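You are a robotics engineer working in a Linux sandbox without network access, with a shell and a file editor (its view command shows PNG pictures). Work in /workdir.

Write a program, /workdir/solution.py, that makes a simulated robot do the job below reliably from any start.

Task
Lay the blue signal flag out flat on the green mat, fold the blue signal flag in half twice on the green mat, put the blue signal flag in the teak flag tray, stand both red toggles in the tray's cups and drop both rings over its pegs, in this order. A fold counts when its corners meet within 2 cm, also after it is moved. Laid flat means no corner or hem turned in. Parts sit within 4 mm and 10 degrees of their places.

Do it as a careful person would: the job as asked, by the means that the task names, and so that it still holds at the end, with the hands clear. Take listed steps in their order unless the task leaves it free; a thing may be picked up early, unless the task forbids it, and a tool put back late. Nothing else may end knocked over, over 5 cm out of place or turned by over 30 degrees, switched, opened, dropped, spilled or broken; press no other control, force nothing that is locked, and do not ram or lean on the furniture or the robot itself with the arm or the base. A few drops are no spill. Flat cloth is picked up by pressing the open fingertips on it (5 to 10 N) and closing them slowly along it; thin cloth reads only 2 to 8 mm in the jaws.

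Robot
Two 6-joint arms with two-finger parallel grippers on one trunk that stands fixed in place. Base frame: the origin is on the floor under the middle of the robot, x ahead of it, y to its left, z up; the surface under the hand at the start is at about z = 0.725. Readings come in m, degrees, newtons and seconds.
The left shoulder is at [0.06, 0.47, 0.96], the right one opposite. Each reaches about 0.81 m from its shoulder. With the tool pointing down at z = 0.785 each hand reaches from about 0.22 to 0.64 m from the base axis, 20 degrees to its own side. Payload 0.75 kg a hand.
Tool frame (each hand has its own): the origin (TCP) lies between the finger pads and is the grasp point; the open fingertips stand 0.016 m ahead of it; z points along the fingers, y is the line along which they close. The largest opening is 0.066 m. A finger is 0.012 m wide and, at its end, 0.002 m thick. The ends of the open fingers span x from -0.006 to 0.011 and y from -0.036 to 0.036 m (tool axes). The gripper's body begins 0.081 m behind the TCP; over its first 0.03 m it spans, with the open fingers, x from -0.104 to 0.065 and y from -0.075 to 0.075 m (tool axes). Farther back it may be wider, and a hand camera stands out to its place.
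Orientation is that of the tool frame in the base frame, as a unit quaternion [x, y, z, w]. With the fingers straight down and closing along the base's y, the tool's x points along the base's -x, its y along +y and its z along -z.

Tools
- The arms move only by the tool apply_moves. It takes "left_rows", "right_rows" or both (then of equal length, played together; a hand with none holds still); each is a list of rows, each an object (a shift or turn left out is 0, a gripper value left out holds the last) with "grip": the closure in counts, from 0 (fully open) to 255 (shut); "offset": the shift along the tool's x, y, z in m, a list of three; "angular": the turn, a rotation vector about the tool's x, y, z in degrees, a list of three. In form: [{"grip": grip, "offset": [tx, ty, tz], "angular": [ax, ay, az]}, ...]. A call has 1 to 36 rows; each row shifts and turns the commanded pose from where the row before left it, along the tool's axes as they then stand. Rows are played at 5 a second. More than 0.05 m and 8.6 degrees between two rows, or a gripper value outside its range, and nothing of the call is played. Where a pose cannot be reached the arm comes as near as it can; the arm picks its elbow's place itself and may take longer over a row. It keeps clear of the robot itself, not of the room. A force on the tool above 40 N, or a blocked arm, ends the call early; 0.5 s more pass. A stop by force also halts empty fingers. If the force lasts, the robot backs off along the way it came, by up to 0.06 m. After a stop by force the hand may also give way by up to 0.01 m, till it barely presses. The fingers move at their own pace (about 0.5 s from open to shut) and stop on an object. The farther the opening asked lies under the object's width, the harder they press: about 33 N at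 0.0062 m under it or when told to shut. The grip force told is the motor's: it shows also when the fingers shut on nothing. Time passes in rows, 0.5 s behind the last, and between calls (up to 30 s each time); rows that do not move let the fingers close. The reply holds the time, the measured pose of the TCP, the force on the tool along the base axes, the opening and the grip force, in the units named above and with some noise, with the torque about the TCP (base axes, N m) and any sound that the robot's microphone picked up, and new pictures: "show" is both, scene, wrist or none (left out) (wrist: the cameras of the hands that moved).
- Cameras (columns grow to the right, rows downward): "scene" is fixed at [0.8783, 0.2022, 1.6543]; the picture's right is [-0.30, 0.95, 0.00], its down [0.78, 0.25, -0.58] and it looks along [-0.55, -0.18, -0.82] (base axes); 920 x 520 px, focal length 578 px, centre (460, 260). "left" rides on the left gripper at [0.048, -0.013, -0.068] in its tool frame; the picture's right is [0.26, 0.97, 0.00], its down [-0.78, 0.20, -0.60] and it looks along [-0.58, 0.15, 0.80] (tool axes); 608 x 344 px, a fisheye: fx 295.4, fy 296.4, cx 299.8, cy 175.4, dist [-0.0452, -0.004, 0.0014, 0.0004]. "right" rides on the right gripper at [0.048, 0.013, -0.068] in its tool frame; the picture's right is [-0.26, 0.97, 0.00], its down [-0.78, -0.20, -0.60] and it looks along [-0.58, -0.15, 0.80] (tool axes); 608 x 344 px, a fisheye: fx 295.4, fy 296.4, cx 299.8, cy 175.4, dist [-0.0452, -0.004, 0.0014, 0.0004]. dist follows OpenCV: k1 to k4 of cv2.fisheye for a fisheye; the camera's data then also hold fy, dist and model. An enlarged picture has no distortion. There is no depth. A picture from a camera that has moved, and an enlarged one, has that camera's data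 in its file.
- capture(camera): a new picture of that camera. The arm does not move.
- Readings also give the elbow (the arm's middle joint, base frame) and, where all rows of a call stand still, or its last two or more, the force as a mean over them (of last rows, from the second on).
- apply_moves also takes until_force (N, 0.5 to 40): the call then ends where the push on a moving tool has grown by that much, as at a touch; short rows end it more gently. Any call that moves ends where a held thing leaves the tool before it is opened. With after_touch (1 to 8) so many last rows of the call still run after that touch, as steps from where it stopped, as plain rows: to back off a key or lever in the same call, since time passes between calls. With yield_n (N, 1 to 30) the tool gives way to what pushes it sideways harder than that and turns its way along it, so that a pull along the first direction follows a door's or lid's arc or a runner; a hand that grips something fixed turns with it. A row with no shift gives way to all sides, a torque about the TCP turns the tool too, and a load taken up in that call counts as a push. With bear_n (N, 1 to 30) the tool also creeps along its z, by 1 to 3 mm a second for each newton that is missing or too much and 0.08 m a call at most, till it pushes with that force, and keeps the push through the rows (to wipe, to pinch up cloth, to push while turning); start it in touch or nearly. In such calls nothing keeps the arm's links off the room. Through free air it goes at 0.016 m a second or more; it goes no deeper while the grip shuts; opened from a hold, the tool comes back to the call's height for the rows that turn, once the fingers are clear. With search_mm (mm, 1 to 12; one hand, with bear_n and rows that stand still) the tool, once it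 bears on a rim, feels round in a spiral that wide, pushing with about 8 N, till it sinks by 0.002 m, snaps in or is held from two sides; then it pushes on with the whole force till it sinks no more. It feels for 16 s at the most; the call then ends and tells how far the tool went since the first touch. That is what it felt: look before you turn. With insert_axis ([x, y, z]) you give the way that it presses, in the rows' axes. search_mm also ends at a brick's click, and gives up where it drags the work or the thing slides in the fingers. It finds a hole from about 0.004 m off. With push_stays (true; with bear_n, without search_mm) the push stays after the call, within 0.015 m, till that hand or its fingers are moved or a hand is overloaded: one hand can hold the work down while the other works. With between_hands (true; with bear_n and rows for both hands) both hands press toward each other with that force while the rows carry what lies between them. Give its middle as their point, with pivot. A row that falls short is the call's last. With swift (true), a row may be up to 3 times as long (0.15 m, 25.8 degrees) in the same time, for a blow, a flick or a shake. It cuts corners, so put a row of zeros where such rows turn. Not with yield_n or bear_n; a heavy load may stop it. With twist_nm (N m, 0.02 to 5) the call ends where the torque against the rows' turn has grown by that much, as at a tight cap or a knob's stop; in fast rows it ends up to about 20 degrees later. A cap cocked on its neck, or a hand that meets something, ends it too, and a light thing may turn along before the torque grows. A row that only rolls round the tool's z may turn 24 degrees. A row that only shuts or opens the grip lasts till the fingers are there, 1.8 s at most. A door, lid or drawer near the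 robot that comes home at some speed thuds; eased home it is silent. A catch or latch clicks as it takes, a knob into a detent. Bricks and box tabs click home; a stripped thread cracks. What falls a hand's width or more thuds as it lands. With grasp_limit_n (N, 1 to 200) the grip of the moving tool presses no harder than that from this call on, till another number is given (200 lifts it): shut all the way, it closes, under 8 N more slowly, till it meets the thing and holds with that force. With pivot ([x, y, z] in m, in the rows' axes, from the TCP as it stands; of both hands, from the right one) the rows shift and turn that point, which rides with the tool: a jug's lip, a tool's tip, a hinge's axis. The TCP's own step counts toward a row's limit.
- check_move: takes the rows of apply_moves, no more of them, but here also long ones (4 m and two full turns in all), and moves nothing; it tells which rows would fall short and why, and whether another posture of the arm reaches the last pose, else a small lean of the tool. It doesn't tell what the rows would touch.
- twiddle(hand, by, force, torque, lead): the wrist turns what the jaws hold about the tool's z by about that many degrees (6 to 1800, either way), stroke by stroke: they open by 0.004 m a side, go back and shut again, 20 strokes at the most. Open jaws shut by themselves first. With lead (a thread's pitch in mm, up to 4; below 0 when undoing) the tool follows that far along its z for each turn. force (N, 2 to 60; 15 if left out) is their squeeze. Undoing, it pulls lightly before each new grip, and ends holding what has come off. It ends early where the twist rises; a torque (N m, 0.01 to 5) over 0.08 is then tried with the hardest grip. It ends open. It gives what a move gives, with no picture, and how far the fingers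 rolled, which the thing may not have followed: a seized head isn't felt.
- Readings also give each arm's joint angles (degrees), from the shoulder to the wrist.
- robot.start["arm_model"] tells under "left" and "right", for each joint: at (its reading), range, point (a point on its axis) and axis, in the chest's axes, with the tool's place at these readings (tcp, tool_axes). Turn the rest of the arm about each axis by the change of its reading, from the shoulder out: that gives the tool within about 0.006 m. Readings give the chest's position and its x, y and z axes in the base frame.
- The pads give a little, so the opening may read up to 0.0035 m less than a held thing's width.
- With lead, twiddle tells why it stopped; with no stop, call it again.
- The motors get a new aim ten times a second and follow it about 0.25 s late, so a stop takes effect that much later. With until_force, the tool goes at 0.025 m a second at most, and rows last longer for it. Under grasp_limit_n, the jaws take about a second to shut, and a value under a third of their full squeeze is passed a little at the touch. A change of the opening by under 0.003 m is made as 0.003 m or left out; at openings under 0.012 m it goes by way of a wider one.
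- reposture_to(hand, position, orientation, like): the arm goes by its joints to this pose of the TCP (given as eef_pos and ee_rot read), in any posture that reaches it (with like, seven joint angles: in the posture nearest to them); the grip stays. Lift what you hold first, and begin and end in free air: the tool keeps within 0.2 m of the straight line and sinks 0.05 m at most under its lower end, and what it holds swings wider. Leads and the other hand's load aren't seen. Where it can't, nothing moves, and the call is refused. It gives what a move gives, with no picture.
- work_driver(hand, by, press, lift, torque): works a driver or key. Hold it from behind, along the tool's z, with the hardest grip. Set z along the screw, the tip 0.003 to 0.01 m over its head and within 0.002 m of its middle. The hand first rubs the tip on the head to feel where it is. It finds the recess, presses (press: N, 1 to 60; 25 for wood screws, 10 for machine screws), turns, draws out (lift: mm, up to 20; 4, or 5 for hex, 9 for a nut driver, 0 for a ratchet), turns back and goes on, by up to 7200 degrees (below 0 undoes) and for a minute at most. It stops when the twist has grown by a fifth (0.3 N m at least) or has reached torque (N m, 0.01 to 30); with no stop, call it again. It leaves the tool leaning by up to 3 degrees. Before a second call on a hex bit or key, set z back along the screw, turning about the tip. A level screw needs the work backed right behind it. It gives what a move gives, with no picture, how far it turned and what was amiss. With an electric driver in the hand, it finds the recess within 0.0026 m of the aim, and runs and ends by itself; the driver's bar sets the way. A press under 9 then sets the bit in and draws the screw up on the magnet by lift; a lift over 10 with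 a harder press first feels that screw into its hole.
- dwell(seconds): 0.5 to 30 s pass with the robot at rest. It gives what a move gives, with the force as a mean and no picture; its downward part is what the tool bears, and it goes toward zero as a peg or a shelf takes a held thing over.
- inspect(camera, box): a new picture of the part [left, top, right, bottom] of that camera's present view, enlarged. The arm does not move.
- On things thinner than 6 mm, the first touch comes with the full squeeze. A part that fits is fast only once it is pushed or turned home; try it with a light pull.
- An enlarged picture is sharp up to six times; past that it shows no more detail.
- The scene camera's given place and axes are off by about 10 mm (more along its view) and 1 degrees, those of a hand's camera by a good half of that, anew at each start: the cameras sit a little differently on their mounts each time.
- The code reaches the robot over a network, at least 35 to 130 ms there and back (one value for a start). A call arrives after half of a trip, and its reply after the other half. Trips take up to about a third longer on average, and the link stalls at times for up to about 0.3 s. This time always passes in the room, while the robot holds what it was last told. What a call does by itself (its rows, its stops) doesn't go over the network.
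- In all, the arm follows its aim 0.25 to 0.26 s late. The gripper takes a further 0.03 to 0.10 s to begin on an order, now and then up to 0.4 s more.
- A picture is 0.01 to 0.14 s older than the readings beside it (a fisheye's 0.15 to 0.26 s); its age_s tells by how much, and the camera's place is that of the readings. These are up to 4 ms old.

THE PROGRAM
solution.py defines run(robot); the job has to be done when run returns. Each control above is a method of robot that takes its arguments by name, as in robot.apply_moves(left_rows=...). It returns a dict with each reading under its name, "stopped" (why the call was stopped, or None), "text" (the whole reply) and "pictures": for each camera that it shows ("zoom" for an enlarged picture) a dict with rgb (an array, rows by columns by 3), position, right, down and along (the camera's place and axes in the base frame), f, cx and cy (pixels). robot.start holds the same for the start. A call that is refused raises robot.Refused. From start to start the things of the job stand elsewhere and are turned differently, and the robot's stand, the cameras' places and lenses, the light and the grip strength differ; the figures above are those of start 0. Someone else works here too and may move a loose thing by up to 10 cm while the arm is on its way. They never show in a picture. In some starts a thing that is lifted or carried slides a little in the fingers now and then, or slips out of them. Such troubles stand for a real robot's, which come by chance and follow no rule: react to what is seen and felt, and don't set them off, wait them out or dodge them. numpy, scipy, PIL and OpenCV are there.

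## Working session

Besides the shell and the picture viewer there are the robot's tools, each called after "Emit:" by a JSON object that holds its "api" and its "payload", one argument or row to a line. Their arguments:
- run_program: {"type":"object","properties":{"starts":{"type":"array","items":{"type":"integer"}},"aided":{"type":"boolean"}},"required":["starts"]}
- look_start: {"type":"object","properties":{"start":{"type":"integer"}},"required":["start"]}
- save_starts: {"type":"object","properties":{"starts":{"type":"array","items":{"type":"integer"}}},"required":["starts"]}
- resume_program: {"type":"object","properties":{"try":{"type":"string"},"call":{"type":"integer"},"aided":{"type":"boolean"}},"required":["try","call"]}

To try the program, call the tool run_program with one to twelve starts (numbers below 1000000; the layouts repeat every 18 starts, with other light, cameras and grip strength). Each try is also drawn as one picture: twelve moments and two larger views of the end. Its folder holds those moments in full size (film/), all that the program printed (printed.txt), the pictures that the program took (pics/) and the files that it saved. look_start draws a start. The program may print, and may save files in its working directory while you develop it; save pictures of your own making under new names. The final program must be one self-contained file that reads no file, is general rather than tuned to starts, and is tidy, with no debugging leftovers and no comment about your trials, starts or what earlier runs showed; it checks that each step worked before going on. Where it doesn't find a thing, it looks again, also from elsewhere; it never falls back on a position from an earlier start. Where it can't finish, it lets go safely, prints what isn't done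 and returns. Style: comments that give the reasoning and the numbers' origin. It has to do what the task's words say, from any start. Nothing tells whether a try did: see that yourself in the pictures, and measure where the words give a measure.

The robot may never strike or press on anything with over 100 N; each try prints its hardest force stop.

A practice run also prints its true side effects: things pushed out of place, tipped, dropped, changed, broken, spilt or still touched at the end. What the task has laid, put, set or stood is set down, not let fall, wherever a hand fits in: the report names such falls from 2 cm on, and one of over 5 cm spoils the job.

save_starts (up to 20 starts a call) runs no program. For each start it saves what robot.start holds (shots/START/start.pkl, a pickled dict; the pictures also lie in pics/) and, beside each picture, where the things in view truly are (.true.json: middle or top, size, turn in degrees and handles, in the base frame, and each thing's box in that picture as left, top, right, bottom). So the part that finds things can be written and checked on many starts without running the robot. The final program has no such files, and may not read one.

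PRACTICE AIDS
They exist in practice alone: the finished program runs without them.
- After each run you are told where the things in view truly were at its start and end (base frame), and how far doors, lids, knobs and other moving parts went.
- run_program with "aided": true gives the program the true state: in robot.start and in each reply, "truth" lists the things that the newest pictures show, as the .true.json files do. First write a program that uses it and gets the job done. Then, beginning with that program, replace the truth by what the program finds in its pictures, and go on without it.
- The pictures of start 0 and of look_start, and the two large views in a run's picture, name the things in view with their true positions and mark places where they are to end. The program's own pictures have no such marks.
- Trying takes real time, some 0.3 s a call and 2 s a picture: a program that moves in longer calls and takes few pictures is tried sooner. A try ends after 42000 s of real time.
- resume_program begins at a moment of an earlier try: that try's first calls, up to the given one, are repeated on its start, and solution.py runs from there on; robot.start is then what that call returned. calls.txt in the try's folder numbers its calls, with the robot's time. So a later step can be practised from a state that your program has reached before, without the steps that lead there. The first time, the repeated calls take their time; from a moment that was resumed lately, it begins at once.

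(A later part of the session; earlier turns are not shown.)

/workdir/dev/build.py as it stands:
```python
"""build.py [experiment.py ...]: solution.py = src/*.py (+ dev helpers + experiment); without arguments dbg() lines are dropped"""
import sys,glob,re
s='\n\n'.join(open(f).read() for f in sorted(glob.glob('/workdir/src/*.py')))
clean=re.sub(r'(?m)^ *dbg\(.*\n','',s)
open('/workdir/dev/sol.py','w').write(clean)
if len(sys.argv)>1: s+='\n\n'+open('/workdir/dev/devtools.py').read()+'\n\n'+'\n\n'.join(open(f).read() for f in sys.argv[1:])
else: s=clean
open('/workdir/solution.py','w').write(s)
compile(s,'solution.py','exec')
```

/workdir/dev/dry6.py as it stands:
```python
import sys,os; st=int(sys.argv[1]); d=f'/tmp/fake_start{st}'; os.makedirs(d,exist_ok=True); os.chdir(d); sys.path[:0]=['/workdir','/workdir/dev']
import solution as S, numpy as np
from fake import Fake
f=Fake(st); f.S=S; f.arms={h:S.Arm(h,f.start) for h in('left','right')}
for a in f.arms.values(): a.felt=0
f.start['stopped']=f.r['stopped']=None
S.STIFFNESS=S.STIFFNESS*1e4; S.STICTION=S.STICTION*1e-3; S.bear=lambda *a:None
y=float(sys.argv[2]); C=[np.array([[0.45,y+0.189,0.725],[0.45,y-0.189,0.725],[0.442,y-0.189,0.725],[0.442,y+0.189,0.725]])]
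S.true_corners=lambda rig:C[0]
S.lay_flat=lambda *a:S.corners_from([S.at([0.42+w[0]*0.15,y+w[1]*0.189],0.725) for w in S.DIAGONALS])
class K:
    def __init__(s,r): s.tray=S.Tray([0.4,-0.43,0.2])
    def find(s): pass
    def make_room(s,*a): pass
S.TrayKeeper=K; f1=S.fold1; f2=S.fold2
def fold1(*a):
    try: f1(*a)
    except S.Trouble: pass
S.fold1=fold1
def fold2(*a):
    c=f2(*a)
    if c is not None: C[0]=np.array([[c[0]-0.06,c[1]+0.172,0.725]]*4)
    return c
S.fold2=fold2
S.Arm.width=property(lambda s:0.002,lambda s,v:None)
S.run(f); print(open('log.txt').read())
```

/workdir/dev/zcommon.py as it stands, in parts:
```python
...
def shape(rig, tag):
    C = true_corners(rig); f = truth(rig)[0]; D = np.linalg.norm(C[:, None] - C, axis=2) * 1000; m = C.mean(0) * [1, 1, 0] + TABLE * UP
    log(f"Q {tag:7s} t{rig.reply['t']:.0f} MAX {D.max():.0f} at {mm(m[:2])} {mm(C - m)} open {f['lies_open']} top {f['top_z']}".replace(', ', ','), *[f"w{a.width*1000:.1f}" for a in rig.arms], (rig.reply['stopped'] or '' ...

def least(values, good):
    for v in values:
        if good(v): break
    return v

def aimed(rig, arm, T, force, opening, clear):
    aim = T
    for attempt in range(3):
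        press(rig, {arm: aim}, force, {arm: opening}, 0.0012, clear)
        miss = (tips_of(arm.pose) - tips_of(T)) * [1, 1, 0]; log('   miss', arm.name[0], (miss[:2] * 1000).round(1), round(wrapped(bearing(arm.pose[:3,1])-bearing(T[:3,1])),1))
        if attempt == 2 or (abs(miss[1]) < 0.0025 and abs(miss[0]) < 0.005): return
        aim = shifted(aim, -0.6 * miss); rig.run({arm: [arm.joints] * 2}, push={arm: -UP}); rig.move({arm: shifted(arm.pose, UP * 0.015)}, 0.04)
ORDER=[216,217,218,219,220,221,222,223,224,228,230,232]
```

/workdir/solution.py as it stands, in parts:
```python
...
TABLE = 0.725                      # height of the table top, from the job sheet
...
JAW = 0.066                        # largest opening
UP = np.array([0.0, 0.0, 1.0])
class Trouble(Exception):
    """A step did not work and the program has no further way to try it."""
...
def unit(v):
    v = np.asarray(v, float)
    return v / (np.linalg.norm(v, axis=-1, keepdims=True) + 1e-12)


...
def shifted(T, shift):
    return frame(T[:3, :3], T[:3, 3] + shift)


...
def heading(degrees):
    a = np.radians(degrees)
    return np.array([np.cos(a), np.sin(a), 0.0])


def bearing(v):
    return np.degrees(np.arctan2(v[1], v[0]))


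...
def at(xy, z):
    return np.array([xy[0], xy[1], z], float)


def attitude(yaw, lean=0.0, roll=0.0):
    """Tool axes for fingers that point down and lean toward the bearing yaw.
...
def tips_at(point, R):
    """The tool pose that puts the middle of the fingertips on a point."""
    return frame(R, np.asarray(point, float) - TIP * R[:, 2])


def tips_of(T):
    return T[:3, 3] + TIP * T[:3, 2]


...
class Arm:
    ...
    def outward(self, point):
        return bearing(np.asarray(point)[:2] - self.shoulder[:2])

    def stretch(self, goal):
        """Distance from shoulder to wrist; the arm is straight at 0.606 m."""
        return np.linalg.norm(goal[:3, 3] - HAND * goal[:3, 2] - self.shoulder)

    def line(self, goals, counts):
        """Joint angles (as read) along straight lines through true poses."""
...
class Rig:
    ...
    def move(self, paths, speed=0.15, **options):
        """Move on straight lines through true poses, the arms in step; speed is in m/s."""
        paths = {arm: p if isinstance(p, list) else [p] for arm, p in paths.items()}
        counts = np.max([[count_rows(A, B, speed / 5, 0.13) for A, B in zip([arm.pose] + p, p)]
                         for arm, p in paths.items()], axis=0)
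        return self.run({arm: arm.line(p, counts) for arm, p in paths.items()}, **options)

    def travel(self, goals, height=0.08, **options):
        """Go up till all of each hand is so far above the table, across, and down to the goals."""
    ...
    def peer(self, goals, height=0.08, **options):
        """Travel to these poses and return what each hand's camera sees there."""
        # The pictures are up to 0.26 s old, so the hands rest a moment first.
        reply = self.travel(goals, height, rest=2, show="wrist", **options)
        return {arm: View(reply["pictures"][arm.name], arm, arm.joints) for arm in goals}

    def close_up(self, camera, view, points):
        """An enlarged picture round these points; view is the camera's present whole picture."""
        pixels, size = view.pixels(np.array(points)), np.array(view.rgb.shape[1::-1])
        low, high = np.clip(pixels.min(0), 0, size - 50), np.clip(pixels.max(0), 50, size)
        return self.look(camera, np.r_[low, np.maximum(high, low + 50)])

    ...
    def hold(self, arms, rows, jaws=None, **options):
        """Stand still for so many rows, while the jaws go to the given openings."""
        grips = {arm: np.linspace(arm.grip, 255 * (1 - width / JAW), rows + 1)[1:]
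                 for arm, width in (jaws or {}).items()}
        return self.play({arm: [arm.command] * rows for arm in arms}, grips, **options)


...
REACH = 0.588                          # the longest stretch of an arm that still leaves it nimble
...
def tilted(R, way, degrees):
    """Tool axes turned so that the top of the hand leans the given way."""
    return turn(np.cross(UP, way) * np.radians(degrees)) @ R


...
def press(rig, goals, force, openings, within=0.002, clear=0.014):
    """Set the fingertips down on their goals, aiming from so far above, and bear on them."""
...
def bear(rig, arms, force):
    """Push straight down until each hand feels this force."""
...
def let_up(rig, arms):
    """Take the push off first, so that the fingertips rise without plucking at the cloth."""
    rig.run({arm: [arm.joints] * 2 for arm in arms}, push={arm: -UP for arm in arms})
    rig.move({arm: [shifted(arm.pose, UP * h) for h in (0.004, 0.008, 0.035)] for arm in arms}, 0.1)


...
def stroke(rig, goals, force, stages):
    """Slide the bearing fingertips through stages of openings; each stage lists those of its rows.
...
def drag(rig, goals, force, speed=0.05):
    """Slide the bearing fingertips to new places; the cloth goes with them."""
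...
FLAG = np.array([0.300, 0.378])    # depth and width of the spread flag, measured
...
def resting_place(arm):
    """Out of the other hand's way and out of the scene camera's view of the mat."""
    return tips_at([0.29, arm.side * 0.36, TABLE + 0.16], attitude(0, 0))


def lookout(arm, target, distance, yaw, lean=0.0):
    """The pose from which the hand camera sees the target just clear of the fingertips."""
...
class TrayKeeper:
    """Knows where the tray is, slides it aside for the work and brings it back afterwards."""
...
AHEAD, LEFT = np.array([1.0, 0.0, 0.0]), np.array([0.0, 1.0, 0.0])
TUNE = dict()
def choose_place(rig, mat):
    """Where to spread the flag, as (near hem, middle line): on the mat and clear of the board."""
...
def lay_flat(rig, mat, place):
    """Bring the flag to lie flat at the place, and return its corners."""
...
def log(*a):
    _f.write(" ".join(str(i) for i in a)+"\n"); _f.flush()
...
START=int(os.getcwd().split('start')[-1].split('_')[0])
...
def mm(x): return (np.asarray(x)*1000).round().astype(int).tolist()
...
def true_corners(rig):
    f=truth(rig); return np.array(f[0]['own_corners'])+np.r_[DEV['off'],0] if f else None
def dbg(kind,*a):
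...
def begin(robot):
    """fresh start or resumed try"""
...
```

View /workdir/dev/m.png

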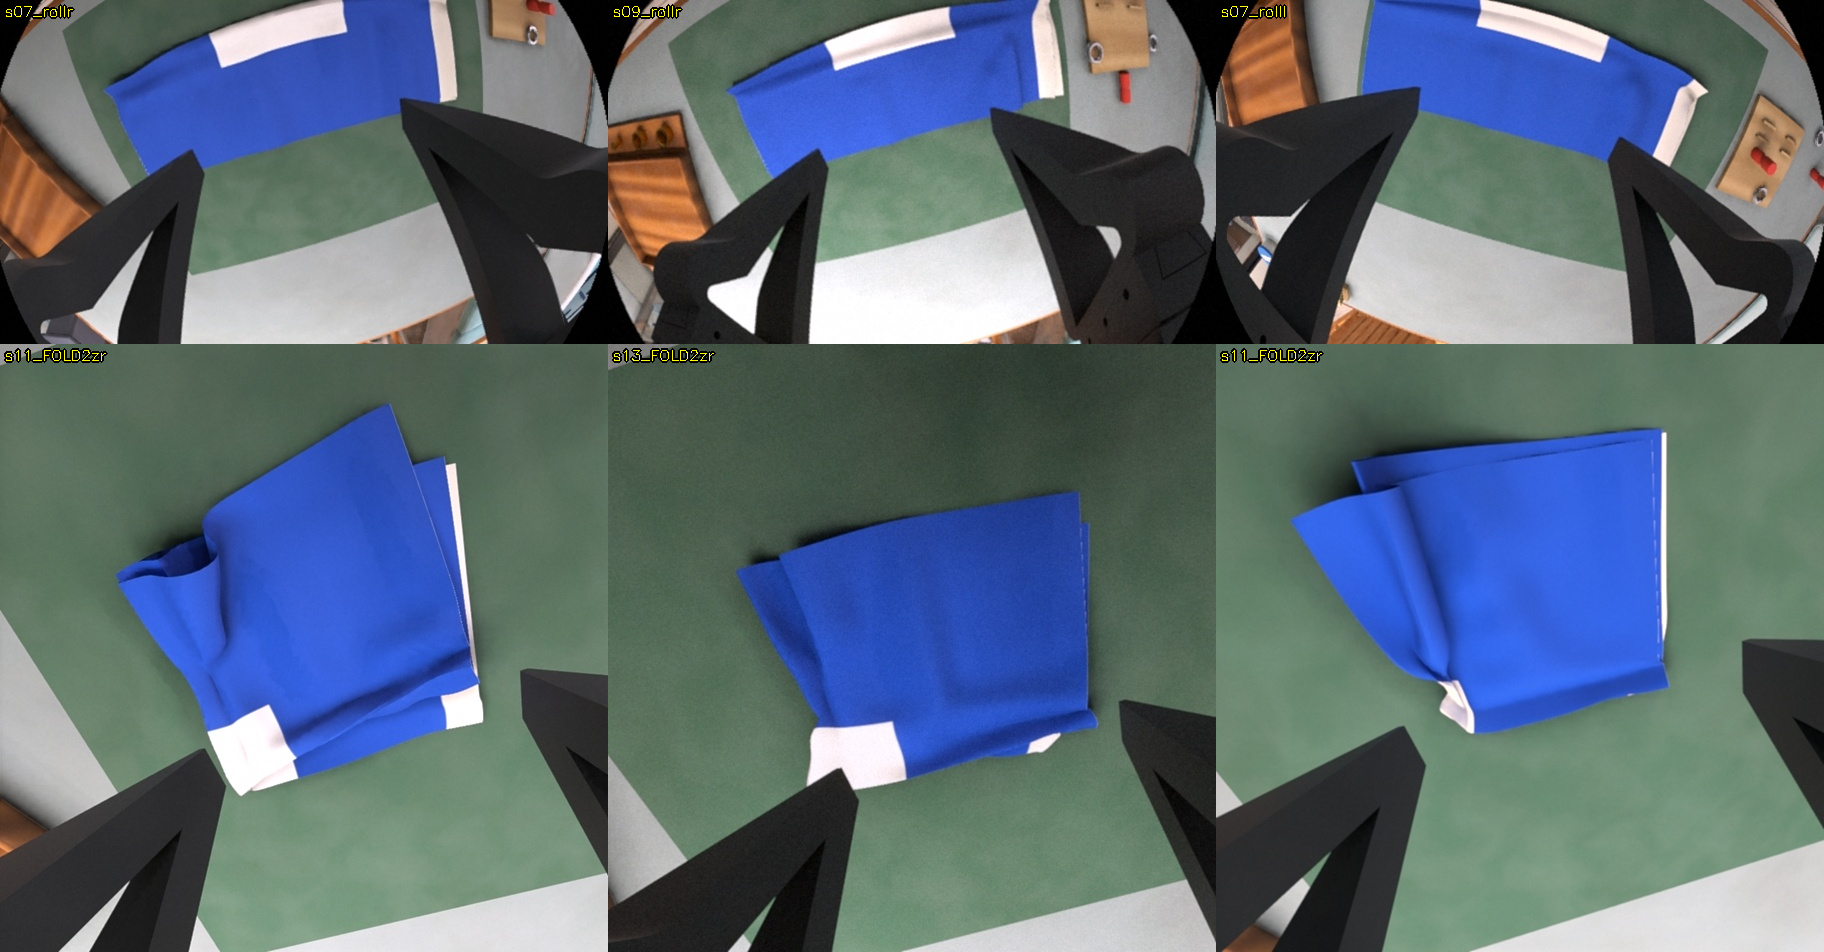

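```bash
cd /workdir; grep -h '   miss' runs/038_start*/log.txt | tr '\n' ';'; cat > dev/z2.py <<'E'
SWINGS = {  # travel, height, tilt; the first is the start
 'now': [(0, 192, 30), (90, 152, 22), (176, 80, 8), (210, 52, 0), (229, 28, -6), (236, 16, -10)],
 'fast': [(0, 185, 30), (115, 130, 20), (205, 58, 4), (240, 22, -8)],
}
def gather(rig, arm, T, force, opening, share):
    start = tips_of(arm.pose); way = unit(T[:3, 1] * [1, 1, 0]) * -np.sign(T[1, 1])
    stroke(rig, {arm: T}, force, {arm: [[opening]]})
    for w in (opening - 0.007, opening - 0.016, opening - 0.03, 0.016, 0.0):
        E = tips_at(at(start + way * share * (opening - max(w, 0.003)) / 2, tips_of(arm.pose)[2]), T[:3, :3])
        rig.move({arm: E}, 0.02, push={arm: force * (0.15 * way - UP)}, jaws={arm: w})
        if rig.reply['stopped']: arm.push = np.zeros(3); bear(rig, [arm], force)
        stroke(rig, {arm: T}, force, {arm: [[w]]})
    log('   gathered', mm(tips_of(arm.pose) - start))

def fold2(rig, mat, arm):
    other = rig.left if arm is rig.right else rig.right; s = arm.side; o = TUNE['o2']
    C = true_corners(rig); y = C[:, 1].mean(); hem = at([C[:, 0].mean(), y], TABLE); yaw = bearing(C[0] + C[3] - C[1] - C[2]) - 90
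    spot = hem - heading(yaw) * TUNE['back'] + LEFT * TUNE['ybias']; yaw += TUNE['delta']
    L = least(range(0, 30, 2), lambda l: max(arm.stretch(tips_at(spot + UP * 0.05 - LEFT * d, attitude(yaw, l))) for d in (0, 0.03)) < REACH - 0.005)
    N = tips_at(spot, attitude(yaw, L))
    if TUNE['kink']:
        K = tips_at(hem - heading(yaw) * 0.122, attitude(yaw, 8))
        rig.travel({other: resting_place(other), arm: shifted(K, UP * 0.05)}, 0.07, jaws={arm: 0.016})
        press(rig, {arm: K}, 6.0, {arm: 0.016}, 0.002, 0.024); let_up(rig, [arm]); rig.hold([arm], 1, show='wrist'); shape(rig, 'kink')
    rig.travel({other: resting_place(other), arm: shifted(N, UP * 0.06)}, 0.07, jaws={arm: o})
    aimed(rig, arm, N, TUNE['f2'], o, 0.022)
    gather(rig, arm, N, TUNE['f2'], o, 1.0); rig.hold([arm], 1, show='wrist'); shape(rig, 'shut')
    if arm.width < 0.0005: raise Trouble('no near pinch')
    l = (FLAG[1] - o) / 2; x0, y0 = tips_of(arm.pose)[:2]
    yend = mat.place[1] - 0.105 if s > 0 else -0.14; ystart = yend + 0.275; x1 = min(mat.place[0] - 0.02, 0.40)
    def pose(x, y, h, yaw, tilt, lean=0):
        make = lambda t: tips_at([x, y, TABLE + h], tilted(attitude(yaw, lean), -LEFT, tilt - s * t))
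        return make(least(range(0, 50, 2), lambda t: arm.stretch(make(t)) < REACH - 0.01))
    rig.run({arm: [arm.joints]}, push={arm: -UP})
    rig.move({arm: [pose(x0, y0, 0.02, yaw, 0, L), pose(x0, y0, 0.09, yaw, 0, L), pose(x0, y0, 0.15, yaw, 0, L / 2), pose(x0, y0, l + 0.045, yaw, 0)]}, 0.08, rest=2, show='wrist'); shape(rig, 'hang')
    P = [pose(x1, ystart - d / 1000, h / 1000, 0, t) for d, h, t in SWINGS[TUNE['swing']]]
    rig.move({arm: [shifted(P[0], UP * 0.01), P[0]]}, 0.09, rest=4)
    rig.run({arm: arm.line(P[1:], [1] * (len(P) - 1))}, swift=True, free=False)
    end = pose(x1, yend, 0.008, 0, -22)
    rig.move({arm: end}, 0.06)
    rig.hold([arm], 2, jaws={arm: 0.016})
    rig.move({arm: shifted(end, -end[:3, 2] * 0.05)}, 0.08, show='wrist'); shape(rig, 'FOLD2')

def nudge_layer(rig, arm, spot, d, force):
    out = arm.outward(spot)
    T = tips_at(spot, attitude(out, least(range(0, 45, 3), lambda l: arm.stretch(tips_at(spot + UP * 0.06 + heading(out) * 0.015, attitude(out, l))) < REACH - 0.01)))
    rig.travel({arm: shifted(T, UP * 0.04)}, 0.05, jaws={arm: 0.003})
    press(rig, {arm: T}, force, {arm: 0.003}, 0.004, 0.02); a = tips_of(arm.pose)
    drag(rig, {arm: shifted(arm.pose, d)}, force, 0.02); b = tips_of(arm.pose)
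    let_up(rig, [arm]); rig.hold([arm], 1, show='wrist')
    return b - a

SPOTS = dict(corner=(-0.03, -0.028), roll=(-0.125, -0.022), mid=(-0.075, -0.075), hem=(-0.025, -0.1))
MOVES = [('corner', 'y+'), ('roll', 'x-'), ('mid', 'y-'), ('roll', 'x+'), ('roll', 'y+'), ('corner', 'x+'), ('hem', 'y-'), ('corner', 'x-'), ('roll', 'y-')]
@guarded
def run(robot):
    rig,mat=begin(robot); k=ORDER.index(START)
    TUNE.update(open1=0.044,f1=9.0,run=0.1,bias=(0.001,0.004),o2=0.065,f2=10.0,ybias=0.003,delta=-1.5,back=[0.045,0.06,0.08][k%3],swing=['now','fast'][k//3%2],kink=k//6)
    log('mode',*[f'{a}={b}' for a,b in TUNE.items()][8:])
    keeper=TrayKeeper(rig)
    rig.travel({arm: resting_place(arm) for arm in rig.arms})
    place=choose_place(rig,mat)
    keeper.find(); keeper.make_room(0.32,place[1]-FLAG[1]/2-0.012)
    corners=lay_flat(rig,mat,place)
    if k%4==0:
        arm=rig.left; p=corners[3].spot(0.007,0.007); out=arm.outward(p); T=tips_at(p,attitude(out,15))
        rig.travel({arm:shifted(T,UP*0.04)},0.05,jaws={arm:0.003}); press(rig,{arm:T},6.0,{arm:0.003},0.002,0.02); rig.hold([arm],1,show='wrist'); z=true_corners(rig)[3,2]
        robot.dwell(seconds=15); let_up(rig,[arm]); rig.hold([arm],3,show='wrist'); log('EAR',mm([z-TABLE,true_corners(rig)[3,2]-TABLE]))
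    ends=fold1(rig,corners,place,0.33)
    if np.ptp(true_corners(rig)[:,0])>0.04: raise Trouble('fold 1')
    fold2(rig,mat,rig.right if mat.place[1]<0.02 else rig.left)
    arm=rig.left; c=at(true_corners(rig).mean(0)+[-0.06,-0.07,0],TABLE)
    v=rig.peer({arm:lookout(arm,c,0.26,0,-10),rig.right:resting_place(rig.right)},jaws={arm:JAW})[arm]
    dbg('keep',rig,'FOLD2z',rig.close_up(arm,v,[c+[x,y,0] for x in (-0.11,0.11) for y in (-0.12,0.12)]))
    if np.ptp(true_corners(rig),axis=0).max()>0.08: return
    for j in range(5):
        name,w=MOVES[(5*k+j)%9]; d=(AHEAD if w[0]=='x' else LEFT)*(0.018 if w[1]=='+' else -0.018); C=true_corners(rig)
        spot=at(C[[0,3]].mean(0)[:2]+SPOTS[name],TABLE); went=nudge_layer(rig,arm,spot,d,5.0); D=true_corners(rig)-C
        log('DRAG',name,w,mm(went[:2]),'3',mm(D[3]),'0',mm(D[0,:2]),'1',mm(D[1,:2]),'2',mm(D[2,:2]))
    v=rig.peer({arm:lookout(arm,c,0.26,0,-10)},jaws={arm:JAW})[arm]; shape(rig,'END')
    dbg('keep',rig,'ENDz',rig.close_up(arm,v,[c+[x,y,0] for x in (-0.11,0.11) for y in (-0.12,0.12)]))
E
python3 dev/build.py dev/zcommon.py dev/z2.py && python3 dev/lint.py solution.py
sed -i 's/    if c is not None: C\[0\]=.*/    C[0]=np.array([[0.46,(c[1] if c is not None else y-0.13)+0.16,0.725]]*4)/' dev/dry6.py; grep -n dwell dev/fake.py; for a in "216 -0.005" "218 0.02" "228 0.07" "230 -0.06"; do echo $a; python3 dev/dry6.py $a 2>&1 | grep -E 'UNREACH|Error|gap|TROUB|CRASH|END' | cut -c1-150; done
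```

```text
   miss r [0.5 0. ] 0.5;   miss r [1.6 1.4] -0.1;   miss l [ 0.8 -0.4] 0.3;   miss r [-0.5  0.1] 0.0;   miss r [ 0.5 -1.2] 0.1;   miss r [-1.   0.3] -0.1;   miss r [-1.8 -2.5] 0.3;   miss r [3.5 4.1] 0.1;   miss r [1.9 2.2] 0.2;   miss l [0.3 1.6] -0.5;   miss r [-3.4 -2.5] -0.0;   miss l [-1.8  3. ] 0.2;   miss l [ 1.  -1.3] -0.1;   miss r [1.4 3. ] 0.2;   miss r [ 0.2 -0.4] -0.0;   miss l [-2.4  2.9] 0.5;   miss l [ 2.8 -1.2] -0.2;216 -0.005
CRASH
AttributeError: 'Fake' object has no attribute 'dwell'
218 0.02
Q END     t97 MAX 0 at [460,50] [[0,0,0],[0,0,0],[0,0,0],[0,0,0]] open 0.63 top 0.755 w2.0 w2.0 
228 0.07
Q END     t103 MAX 0 at [460,100] [[0,0,0],[0,0,0],[0,0,0],[0,0,0]] open 0.63 top 0.755 w2.0 w2.0 
230 -0.06
Q END     t106 MAX 0 at [460,-30] [[0,0,0],[0,0,0],[0,0,0],[0,0,0]] open 0.63 top 0.755 w2.0 w2.0 
```

Emit:
{"api": "run_program", "payload": {
  "starts": [216,217,218,219,220,221,222,223,224,228,230,232],
  "aided": true
}}

```text
start 216: the program ran to its end; ended at 215 s after 148 calls; force stops 0; side effects: none; picture: runs/039_start216/film.png
truly, at the start (base frame, m): blue signal flag middle [0.416, 0.02, 0.732], its own corners [[0.277, 0.141, 0.725], [0.268, -0.113, 0.736], [0.568, -0.105, 0.725], [0.572, 0.09, 0.727]], 63% lying open; green mat top [0.415, 0.005, 0.725], turned -90.0 degrees; teak flag tray inside top [0.408, -0.359, 0.731], turned -66.0 degrees; teak flag tray middle [0.385, -0.369, 0.741], turned -66.0 degrees; flag toggle middle [0.268, 0.445, 0.747], turned 27.0 degrees; halyard ring middle [0.282, 0.4, 0.735], turned -65.0 degrees; flag toggle middle [0.329, 0.341, 0.756], turned -42.0 degrees; halyard ring middle [0.374, 0.336, 0.737], turned -177.0 degrees; toggle board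 middle [0.314, 0.325, 0.733], turned -98.0 degrees
truly, at the end (base frame, m): blue signal flag middle [0.385, -0.097, 0.73], its own corners [[0.462, -0.019, 0.74], [0.444, -0.004, 0.734], [0.478, -0.035, 0.726], [0.456, -0.023, 0.742]], 22% lying open; green mat top [0.415, 0.005, 0.725], turned -90.0 degrees; teak flag tray inside top [0.425, -0.429, 0.731], turned -67.0 degrees; teak flag tray middle [0.402, -0.439, 0.741], turned -67.0 degrees; flag toggle middle [0.268, 0.445, 0.747], turned 27.0 degrees; halyard ring middle [0.282, 0.4, 0.735], turned -65.0 degrees; flag toggle middle [0.329, 0.341, 0.756], turned -42.0 degrees; halyard ring middle [0.374, 0.336, 0.737], turned -177.0 degrees; toggle board middle [0.314, 0.325, 0.733], turned -98.0 degrees

start 217: the program ran to its end; ended at 172 s after 124 calls; force stops 0; side effects: none; picture: runs/039_start217/film.png
truly, at the start (base frame, m): blue signal flag middle [0.466, -0.03, 0.732], its own corners [[0.327, 0.091, 0.725], [0.318, -0.163, 0.736], [0.618, -0.155, 0.725], [0.622, 0.04, 0.727]], 63% lying open; green mat top [0.465, -0.045, 0.725], turned -90.0 degrees; teak flag tray inside top [0.512, -0.373, 0.731], turned -96.0 degrees; teak flag tray middle [0.487, -0.371, 0.741], turned -96.0 degrees; flag toggle middle [0.302, 0.32, 0.734], turned 84.0 degrees; halyard ring middle [0.382, 0.382, 0.728], turned -20.0 degrees; flag toggle middle [0.498, 0.3, 0.734], turned -92.0 degrees; halyard ring middle [0.351, 0.215, 0.737], turned 100.0 degrees; toggle board middle [0.394, 0.277, 0.733], turned -94.0 degrees
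truly, at the end (base frame, m): blue signal flag middle [0.411, -0.097, 0.73], its own corners [[0.477, -0.008, 0.729], [0.454, 0.004, 0.732], [0.466, -0.057, 0.725], [0.477, -0.017, 0.735]], 20% lying open; green mat top [0.465, -0.045, 0.725], turned -90.0 degrees; teak flag tray inside top [0.507, -0.431, 0.731], turned -95.0 degrees; teak flag tray middle [0.482, -0.429, 0.741], turned -95.0 degrees; flag toggle middle [0.302, 0.32, 0.734], turned 84.0 degrees; halyard ring middle [0.382, 0.382, 0.728], turned -20.0 degrees; flag toggle middle [0.498, 0.3, 0.734], turned -92.0 degrees; halyard ring middle [0.351, 0.215, 0.737], turned 100.0 degrees; toggle board middle [0.394, 0.277, 0.733], turned -94.0 degrees

start 218: the program ran to its end; ended at 164 s after 128 calls; force stops 0; side effects: none; picture: runs/039_start218/film.png
truly, at the start (base frame, m): blue signal flag middle [0.416, 0.07, 0.732], its own corners [[0.277, 0.191, 0.725], [0.268, -0.063, 0.736], [0.568, -0.055, 0.725], [0.572, 0.14, 0.727]], 63% lying open; green mat top [0.415, 0.055, 0.725], turned -90.0 degrees; teak flag tray inside top [0.47, -0.278, 0.731], turned -106.0 degrees; teak flag tray middle [0.446, -0.271, 0.741], turned -106.0 degrees; flag toggle middle [0.272, 0.475, 0.747], turned -56.0 degrees; halyard ring middle [0.261, 0.421, 0.728], turned -168.0 degrees; flag toggle middle [0.381, 0.326, 0.756], turned -105.0 degrees; halyard ring middle [0.289, 0.363, 0.737], turned -153.0 degrees; toggle board middle [0.35, 0.385, 0.733], turned -90.0 degrees
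truly, at the end (base frame, m): blue signal flag middle [0.423, -0.019, 0.732], its own corners [[0.506, 0.05, 0.729], [0.493, 0.065, 0.734], [0.511, 0.047, 0.726], [0.504, 0.044, 0.739]], 21% lying open; green mat top [0.415, 0.055, 0.725], turned -90.0 degrees; teak flag tray inside top [0.468, -0.418, 0.731], turned -105.0 degrees; teak flag tray middle [0.444, -0.411, 0.741], turned -105.0 degrees; flag toggle middle [0.272, 0.475, 0.747], turned -56.0 degrees; halyard ring middle [0.261, 0.421, 0.728], turned -168.0 degrees; flag toggle middle [0.381, 0.326, 0.756], turned -105.0 degrees; halyard ring middle [0.289, 0.363, 0.737], turned -153.0 degrees; toggle board middle [0.35, 0.385, 0.733], turned -90.0 degrees

start 219: the program ran to its end; ended at 167 s after 136 calls; force stops 0; side effects: none; picture: runs/039_start219/film.png
truly, at the start (base frame, m): blue signal flag middle [0.416, -0.03, 0.732], its own corners [[0.277, 0.091, 0.725], [0.268, -0.163, 0.736], [0.568, -0.155, 0.725], [0.572, 0.04, 0.727]], 63% lying open; green mat top [0.415, -0.045, 0.725], turned -90.0 degrees; teak flag tray inside top [0.394, -0.436, 0.731], turned -101.0 degrees; teak flag tray middle [0.369, -0.431, 0.741], turned -101.0 degrees; flag toggle middle [0.297, 0.31, 0.734], turned -86.0 degrees; halyard ring middle [0.353, 0.386, 0.728], turned -95.0 degrees; flag toggle middle [0.429, 0.309, 0.756], turned 125.0 degrees; halyard ring middle [0.327, 0.241, 0.737], turned 90.0 degrees; toggle board middle [0.389, 0.27, 0.733], turned -91.0 degrees
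truly, at the end (base frame, m): blue signal flag middle [0.36, -0.073, 0.732], its own corners [[0.431, 0.007, 0.731], [0.423, 0.016, 0.731], [0.442, 0.01, 0.725], [0.43, 0.002, 0.738]], 22% lying open; green mat top [0.415, -0.045, 0.725], turned -90.0 degrees; teak flag tray inside top [0.435, -0.447, 0.731], turned -101.0 degrees; teak flag tray middle [0.411, -0.442, 0.741], turned -101.0 degrees; flag toggle middle [0.297, 0.31, 0.734], turned -86.0 degrees; halyard ring middle [0.353, 0.386, 0.728], turned -95.0 degrees; flag toggle middle [0.429, 0.309, 0.756], turned 125.0 degrees; halyard ring middle [0.327, 0.241, 0.737], turned 90.0 degrees; toggle board middle [0.389, 0.27, 0.733], turned -91.0 degrees

start 220: the program ran to its end; ended at 206 s after 137 calls; force stops 0; side effects: none; picture: runs/039_start220/film.png
truly, at the start (base frame, m): blue signal flag middle [0.416, -0.03, 0.732], its own corners [[0.277, 0.091, 0.725], [0.268, -0.163, 0.736], [0.568, -0.155, 0.725], [0.572, 0.04, 0.727]], 63% lying open; green mat top [0.415, -0.045, 0.725], turned -90.0 degrees; teak flag tray inside top [0.422, -0.342, 0.731], turned -88.0 degrees; teak flag tray middle [0.397, -0.343, 0.741], turned -88.0 degrees; flag toggle middle [0.364, 0.338, 0.756], turned -177.0 degrees; halyard ring middle [0.373, 0.386, 0.728], turned -152.0 degrees; flag toggle middle [0.33, 0.276, 0.756], turned 63.0 degrees; halyard ring middle [0.31, 0.213, 0.737], turned 137.0 degrees; toggle board middle [0.345, 0.278, 0.733], turned -84.0 degrees
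truly, at the end (base frame, m): blue signal flag middle [0.397, -0.079, 0.73], its own corners [[0.486, -0.017, 0.73], [0.479, 0.002, 0.735], [0.492, -0.01, 0.725], [0.476, -0.018, 0.736]], 23% lying open; green mat top [0.415, -0.045, 0.725], turned -90.0 degrees; teak flag tray inside top [0.421, -0.419, 0.731], turned -88.0 degrees; teak flag tray middle [0.396, -0.419, 0.741], turned -88.0 degrees; flag toggle middle [0.364, 0.338, 0.756], turned -177.0 degrees; halyard ring middle [0.373, 0.386, 0.728], turned -152.0 degrees; flag toggle middle [0.33, 0.276, 0.756], turned 63.0 degrees; halyard ring middle [0.31, 0.213, 0.737], turned 137.0 degrees; toggle board middle [0.345, 0.278, 0.733], turned -84.0 degrees

start 221: the program ran to its end; ended at 178 s after 128 calls; force stops 0; side effects: none; picture: runs/039_start221/film.png
truly, at the start (base frame, m): blue signal flag middle [0.416, -0.03, 0.732], its own corners [[0.277, 0.091, 0.725], [0.268, -0.163, 0.736], [0.568, -0.155, 0.725], [0.572, 0.04, 0.727]], 63% lying open; green mat top [0.415, -0.045, 0.725], turned -90.0 degrees; teak flag tray inside top [0.41, -0.312, 0.731], turned -85.0 degrees; teak flag tray middle [0.385, -0.314, 0.741], turned -85.0 degrees; flag toggle middle [0.276, 0.396, 0.747], turned 141.0 degrees; halyard ring middle [0.334, 0.378, 0.728], turned -102.0 degrees; flag toggle middle [0.368, 0.281, 0.756], turned 175.0 degrees; halyard ring middle [0.416, 0.356, 0.734], turned -18.0 degrees; toggle board middle [0.35, 0.285, 0.733], turned -90.0 degrees
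truly, at the end (base frame, m): blue signal flag middle [0.391, -0.089, 0.73], its own corners [[0.437, 0.005, 0.734], [0.429, -0.009, 0.727], [0.465, 0.004, 0.725], [0.439, 0.004, 0.739]], 21% lying open; green mat top [0.415, -0.045, 0.725], turned -90.0 degrees; teak flag tray inside top [0.419, -0.412, 0.731], turned -86.0 degrees; teak flag tray middle [0.394, -0.414, 0.741], turned -86.0 degrees; flag toggle middle [0.276, 0.396, 0.747], turned 141.0 degrees; halyard ring middle [0.334, 0.378, 0.728], turned -102.0 degrees; flag toggle middle [0.368, 0.281, 0.756], turned 175.0 degrees; halyard ring middle [0.416, 0.356, 0.734], turned -18.0 degrees; toggle board middle [0.35, 0.285, 0.733], turned -90.0 degrees

start 222: the program ran to its end; ended at 207 s after 157 calls; force stops 0; side effects: none; picture: runs/039_start222/film.png
truly, at the start (base frame, m): blue signal flag middle [0.416, -0.03, 0.732], its own corners [[0.277, 0.091, 0.725], [0.268, -0.163, 0.736], [0.568, -0.155, 0.725], [0.572, 0.04, 0.727]], 63% lying open; green mat top [0.415, -0.045, 0.725], turned -90.0 degrees; teak flag tray inside top [0.438, -0.355, 0.731], turned -107.0 degrees; teak flag tray middle [0.414, -0.348, 0.741], turned -107.0 degrees; flag toggle middle [0.255, 0.336, 0.734], turned 96.0 degrees; halyard ring middle [0.384, 0.367, 0.728], turned 154.0 degrees; flag toggle middle [0.446, 0.286, 0.734], turned 96.0 degrees; halyard ring middle [0.39, 0.223, 0.737], turned 133.0 degrees; toggle board middle [0.35, 0.285, 0.733], turned -90.0 degrees
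truly, at the end (base frame, m): blue signal flag middle [0.379, -0.053, 0.731], its own corners [[0.471, -0.002, 0.729], [0.468, 0.017, 0.738], [0.485, -0.002, 0.729], [0.466, -0.004, 0.741]], 22% lying open; green mat top [0.415, -0.045, 0.725], turned -90.0 degrees; teak flag tray inside top [0.437, -0.46, 0.731], turned -107.0 degrees; teak flag tray middle [0.413, -0.453, 0.741], turned -107.0 degrees; flag toggle middle [0.255, 0.336, 0.734], turned 96.0 degrees; halyard ring middle [0.384, 0.367, 0.728], turned 154.0 degrees; flag toggle middle [0.446, 0.286, 0.734], turned 96.0 degrees; halyard ring middle [0.39, 0.223, 0.737], turned 133.0 degrees; toggle board middle [0.35, 0.285, 0.733], turned -90.0 degrees

start 223: the program ran to its end; ended at 48 s after 37 calls; force stops 0; side effects: signal flag is still touched; picture: runs/039_start223/film.png
truly, at the start (base frame, m): blue signal flag middle [0.416, 0.07, 0.733], its own corners [[0.277, 0.192, 0.725], [0.267, -0.061, 0.735], [0.565, -0.05, 0.743], [0.572, 0.14, 0.727]], 62% lying open; green mat top [0.415, 0.055, 0.725], turned -90.0 degrees; teak flag tray inside top [0.468, -0.207, 0.731], turned -70.0 degrees; teak flag tray middle [0.445, -0.216, 0.741], turned -70.0 degrees; flag toggle middle [0.323, 0.516, 0.747], turned -12.0 degrees; halyard ring middle [0.268, 0.481, 0.728], turned -68.0 degrees; flag toggle middle [0.355, 0.326, 0.756], turned 142.0 degrees; halyard ring middle [0.403, 0.383, 0.737], turned -159.0 degrees; toggle board middle [0.352, 0.358, 0.733], turned -88.0 degrees
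truly, at the end (base frame, m): blue signal flag middle [0.417, 0.016, 0.727], its own corners [[0.304, 0.208, 0.725], [0.292, -0.165, 0.738], [0.539, -0.174, 0.725], [0.533, 0.197, 0.742]], 80% lying open; green mat top [0.415, 0.055, 0.725], turned -90.0 degrees; teak flag tray inside top [0.476, -0.369, 0.731], turned -70.0 degrees; teak flag tray middle [0.452, -0.378, 0.741], turned -70.0 degrees; flag toggle middle [0.323, 0.516, 0.747], turned -12.0 degrees; halyard ring middle [0.268, 0.481, 0.728], turned -68.0 degrees; flag toggle middle [0.355, 0.326, 0.756], turned 142.0 degrees; halyard ring middle [0.403, 0.383, 0.737], turned -159.0 degrees; toggle board middle [0.352, 0.358, 0.733], turned -88.0 degrees
TROUBLE no pinch

start 224: the program ran to its end; ended at 214 s after 146 calls; force stops 0; side effects: none; picture: runs/039_start224/film.png
truly, at the start (base frame, m): blue signal flag middle [0.416, -0.03, 0.732], its own corners [[0.277, 0.091, 0.725], [0.268, -0.163, 0.736], [0.568, -0.155, 0.725], [0.572, 0.04, 0.727]], 63% lying open; green mat top [0.415, -0.045, 0.725], turned -90.0 degrees; teak flag tray inside top [0.459, -0.347, 0.731], turned -100.0 degrees; teak flag tray middle [0.434, -0.343, 0.741], turned -100.0 degrees; flag toggle middle [0.34, 0.346, 0.756], turned -167.0 degrees; halyard ring middle [0.254, 0.368, 0.728], turned -29.0 degrees; flag toggle middle [0.36, 0.224, 0.756], turned -50.0 degrees; halyard ring middle [0.286, 0.218, 0.735], turned -90.0 degrees; toggle board middle [0.35, 0.285, 0.733], turned -90.0 degrees
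truly, at the end (base frame, m): blue signal flag middle [0.391, -0.087, 0.732], its own corners [[0.444, 0.008, 0.729], [0.429, 0.018, 0.735], [0.45, 0.015, 0.725], [0.439, 0.005, 0.737]], 23% lying open; green mat top [0.415, -0.045, 0.725], turned -90.0 degrees; teak flag tray inside top [0.457, -0.439, 0.731], turned -100.0 degrees; teak flag tray middle [0.432, -0.435, 0.741], turned -100.0 degrees; flag toggle middle [0.34, 0.346, 0.756], turned -167.0 degrees; halyard ring middle [0.254, 0.368, 0.728], turned -29.0 degrees; flag toggle middle [0.36, 0.224, 0.756], turned -50.0 degrees; halyard ring middle [0.286, 0.218, 0.735], turned -90.0 degrees; toggle board middle [0.35, 0.285, 0.733], turned -90.0 degrees

start 228: the program ran to its end; ended at 60 s after 43 calls; force stops 0; side effects: none; picture: runs/039_start228/film.png
truly, at the start (base frame, m): blue signal flag middle [0.416, 0.12, 0.732], its own corners [[0.277, 0.241, 0.725], [0.268, -0.013, 0.736], [0.568, -0.005, 0.725], [0.572, 0.19, 0.727]], 63% lying open; green mat top [0.415, 0.105, 0.725], turned -90.0 degrees; teak flag tray inside top [0.432, -0.278, 0.731], turned -93.0 degrees; teak flag tray middle [0.407, -0.277, 0.741], turned -93.0 degrees; flag toggle middle [0.259, 0.498, 0.747], turned 37.0 degrees; halyard ring middle [0.362, 0.527, 0.728], turned -75.0 degrees; flag toggle middle [0.326, 0.372, 0.756], turned 173.0 degrees; halyard ring middle [0.32, 0.439, 0.737], turned 144.0 degrees; toggle board middle [0.35, 0.435, 0.733], turned -90.0 degrees
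truly, at the end (base frame, m): blue signal flag middle [0.367, 0.069, 0.728], its own corners [[0.446, 0.251, 0.728], [0.406, -0.126, 0.725], [0.418, -0.122, 0.725], [0.448, 0.244, 0.74]], 41% lying open; green mat top [0.415, 0.105, 0.725], turned -90.0 degrees; teak flag tray inside top [0.428, -0.339, 0.731], turned -93.0 degrees; teak flag tray middle [0.403, -0.337, 0.741], turned -93.0 degrees; flag toggle middle [0.259, 0.498, 0.747], turned 37.0 degrees; halyard ring middle [0.362, 0.527, 0.728], turned -75.0 degrees; flag toggle middle [0.326, 0.372, 0.756], turned 173.0 degrees; halyard ring middle [0.32, 0.439, 0.737], turned 144.0 degrees; toggle board middle [0.35, 0.435, 0.733], turned -90.0 degrees
TROUBLE fold 1

start 230: the program ran to its end; ended at 116 s after 84 calls; force stops 0; side effects: none; picture: runs/039_start230/film.png
truly, at the start (base frame, m): blue signal flag middle [0.466, -0.08, 0.732], its own corners [[0.327, 0.041, 0.725], [0.318, -0.213, 0.736], [0.618, -0.205, 0.725], [0.622, -0.01, 0.727]], 63% lying open; green mat top [0.465, -0.095, 0.725], turned -90.0 degrees; teak flag tray inside top [0.493, -0.411, 0.731], turned -72.0 degrees; teak flag tray middle [0.469, -0.418, 0.741], turned -72.0 degrees; flag toggle middle [0.437, 0.36, 0.747], turned -60.0 degrees; halyard ring middle [0.351, 0.316, 0.728], turned 21.0 degrees; flag toggle middle [0.305, 0.219, 0.734], turned 82.0 degrees; halyard ring middle [0.39, 0.246, 0.741], turned 167.0 degrees; toggle board middle [0.4, 0.235, 0.733], turned -90.0 degrees
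truly, at the end (base frame, m): blue signal flag middle [0.388, -0.062, 0.727], its own corners [[0.284, 0.114, 0.728], [0.281, -0.232, 0.731], [0.52, -0.241, 0.725], [0.499, 0.125, 0.738]], 71% lying open; green mat top [0.465, -0.095, 0.725], turned -90.0 degrees; teak flag tray inside top [0.489, -0.45, 0.731], turned -73.0 degrees; teak flag tray middle [0.465, -0.457, 0.741], turned -73.0 degrees; flag toggle middle [0.437, 0.36, 0.747], turned -60.0 degrees; halyard ring middle [0.351, 0.316, 0.728], turned 21.0 degrees; flag toggle middle [0.305, 0.219, 0.734], turned 82.0 degrees; halyard ring middle [0.39, 0.246, 0.741], turned 167.0 degrees; toggle board middle [0.4, 0.235, 0.733], turned -90.0 degrees
TROUBLE the flag does not lie flat

start 232: the program ran to its end; ended at 184 s after 142 calls; force stops 0; side effects: none; picture: runs/039_start232/film.png
truly, at the start (base frame, m): blue signal flag middle [0.416, 0.12, 0.732], its own corners [[0.277, 0.241, 0.725], [0.268, -0.013, 0.736], [0.568, -0.005, 0.725], [0.572, 0.19, 0.727]], 63% lying open; green mat top [0.415, 0.105, 0.725], turned -90.0 degrees; teak flag tray inside top [0.39, -0.242, 0.731], turned -84.0 degrees; teak flag tray middle [0.365, -0.245, 0.741], turned -84.0 degrees; flag toggle middle [0.323, 0.539, 0.747], turned 119.0 degrees; halyard ring middle [0.299, 0.465, 0.742], turned 133.0 degrees; flag toggle middle [0.326, 0.34, 0.734], turned 2.0 degrees; halyard ring middle [0.318, 0.403, 0.744], turned -90.0 degrees; toggle board middle [0.35, 0.435, 0.733], turned -90.0 degrees
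truly, at the end (base frame, m): blue signal flag middle [0.421, 0.042, 0.73], its own corners [[0.486, 0.142, 0.727], [0.488, 0.119, 0.725], [0.521, 0.081, 0.726], [0.487, 0.134, 0.739]], 24% lying open; green mat top [0.415, 0.105, 0.725], turned -90.0 degrees; teak flag tray inside top [0.411, -0.334, 0.731], turned -84.0 degrees; teak flag tray middle [0.387, -0.337, 0.741], turned -84.0 degrees; flag toggle middle [0.323, 0.539, 0.747], turned 119.0 degrees; halyard ring middle [0.299, 0.465, 0.742], turned 133.0 degrees; flag toggle middle [0.326, 0.34, 0.734], turned 2.0 degrees; halyard ring middle [0.318, 0.403, 0.744], turned -90.0 degrees; toggle board middle [0.35, 0.435, 0.733], turned -90.0 degrees
```

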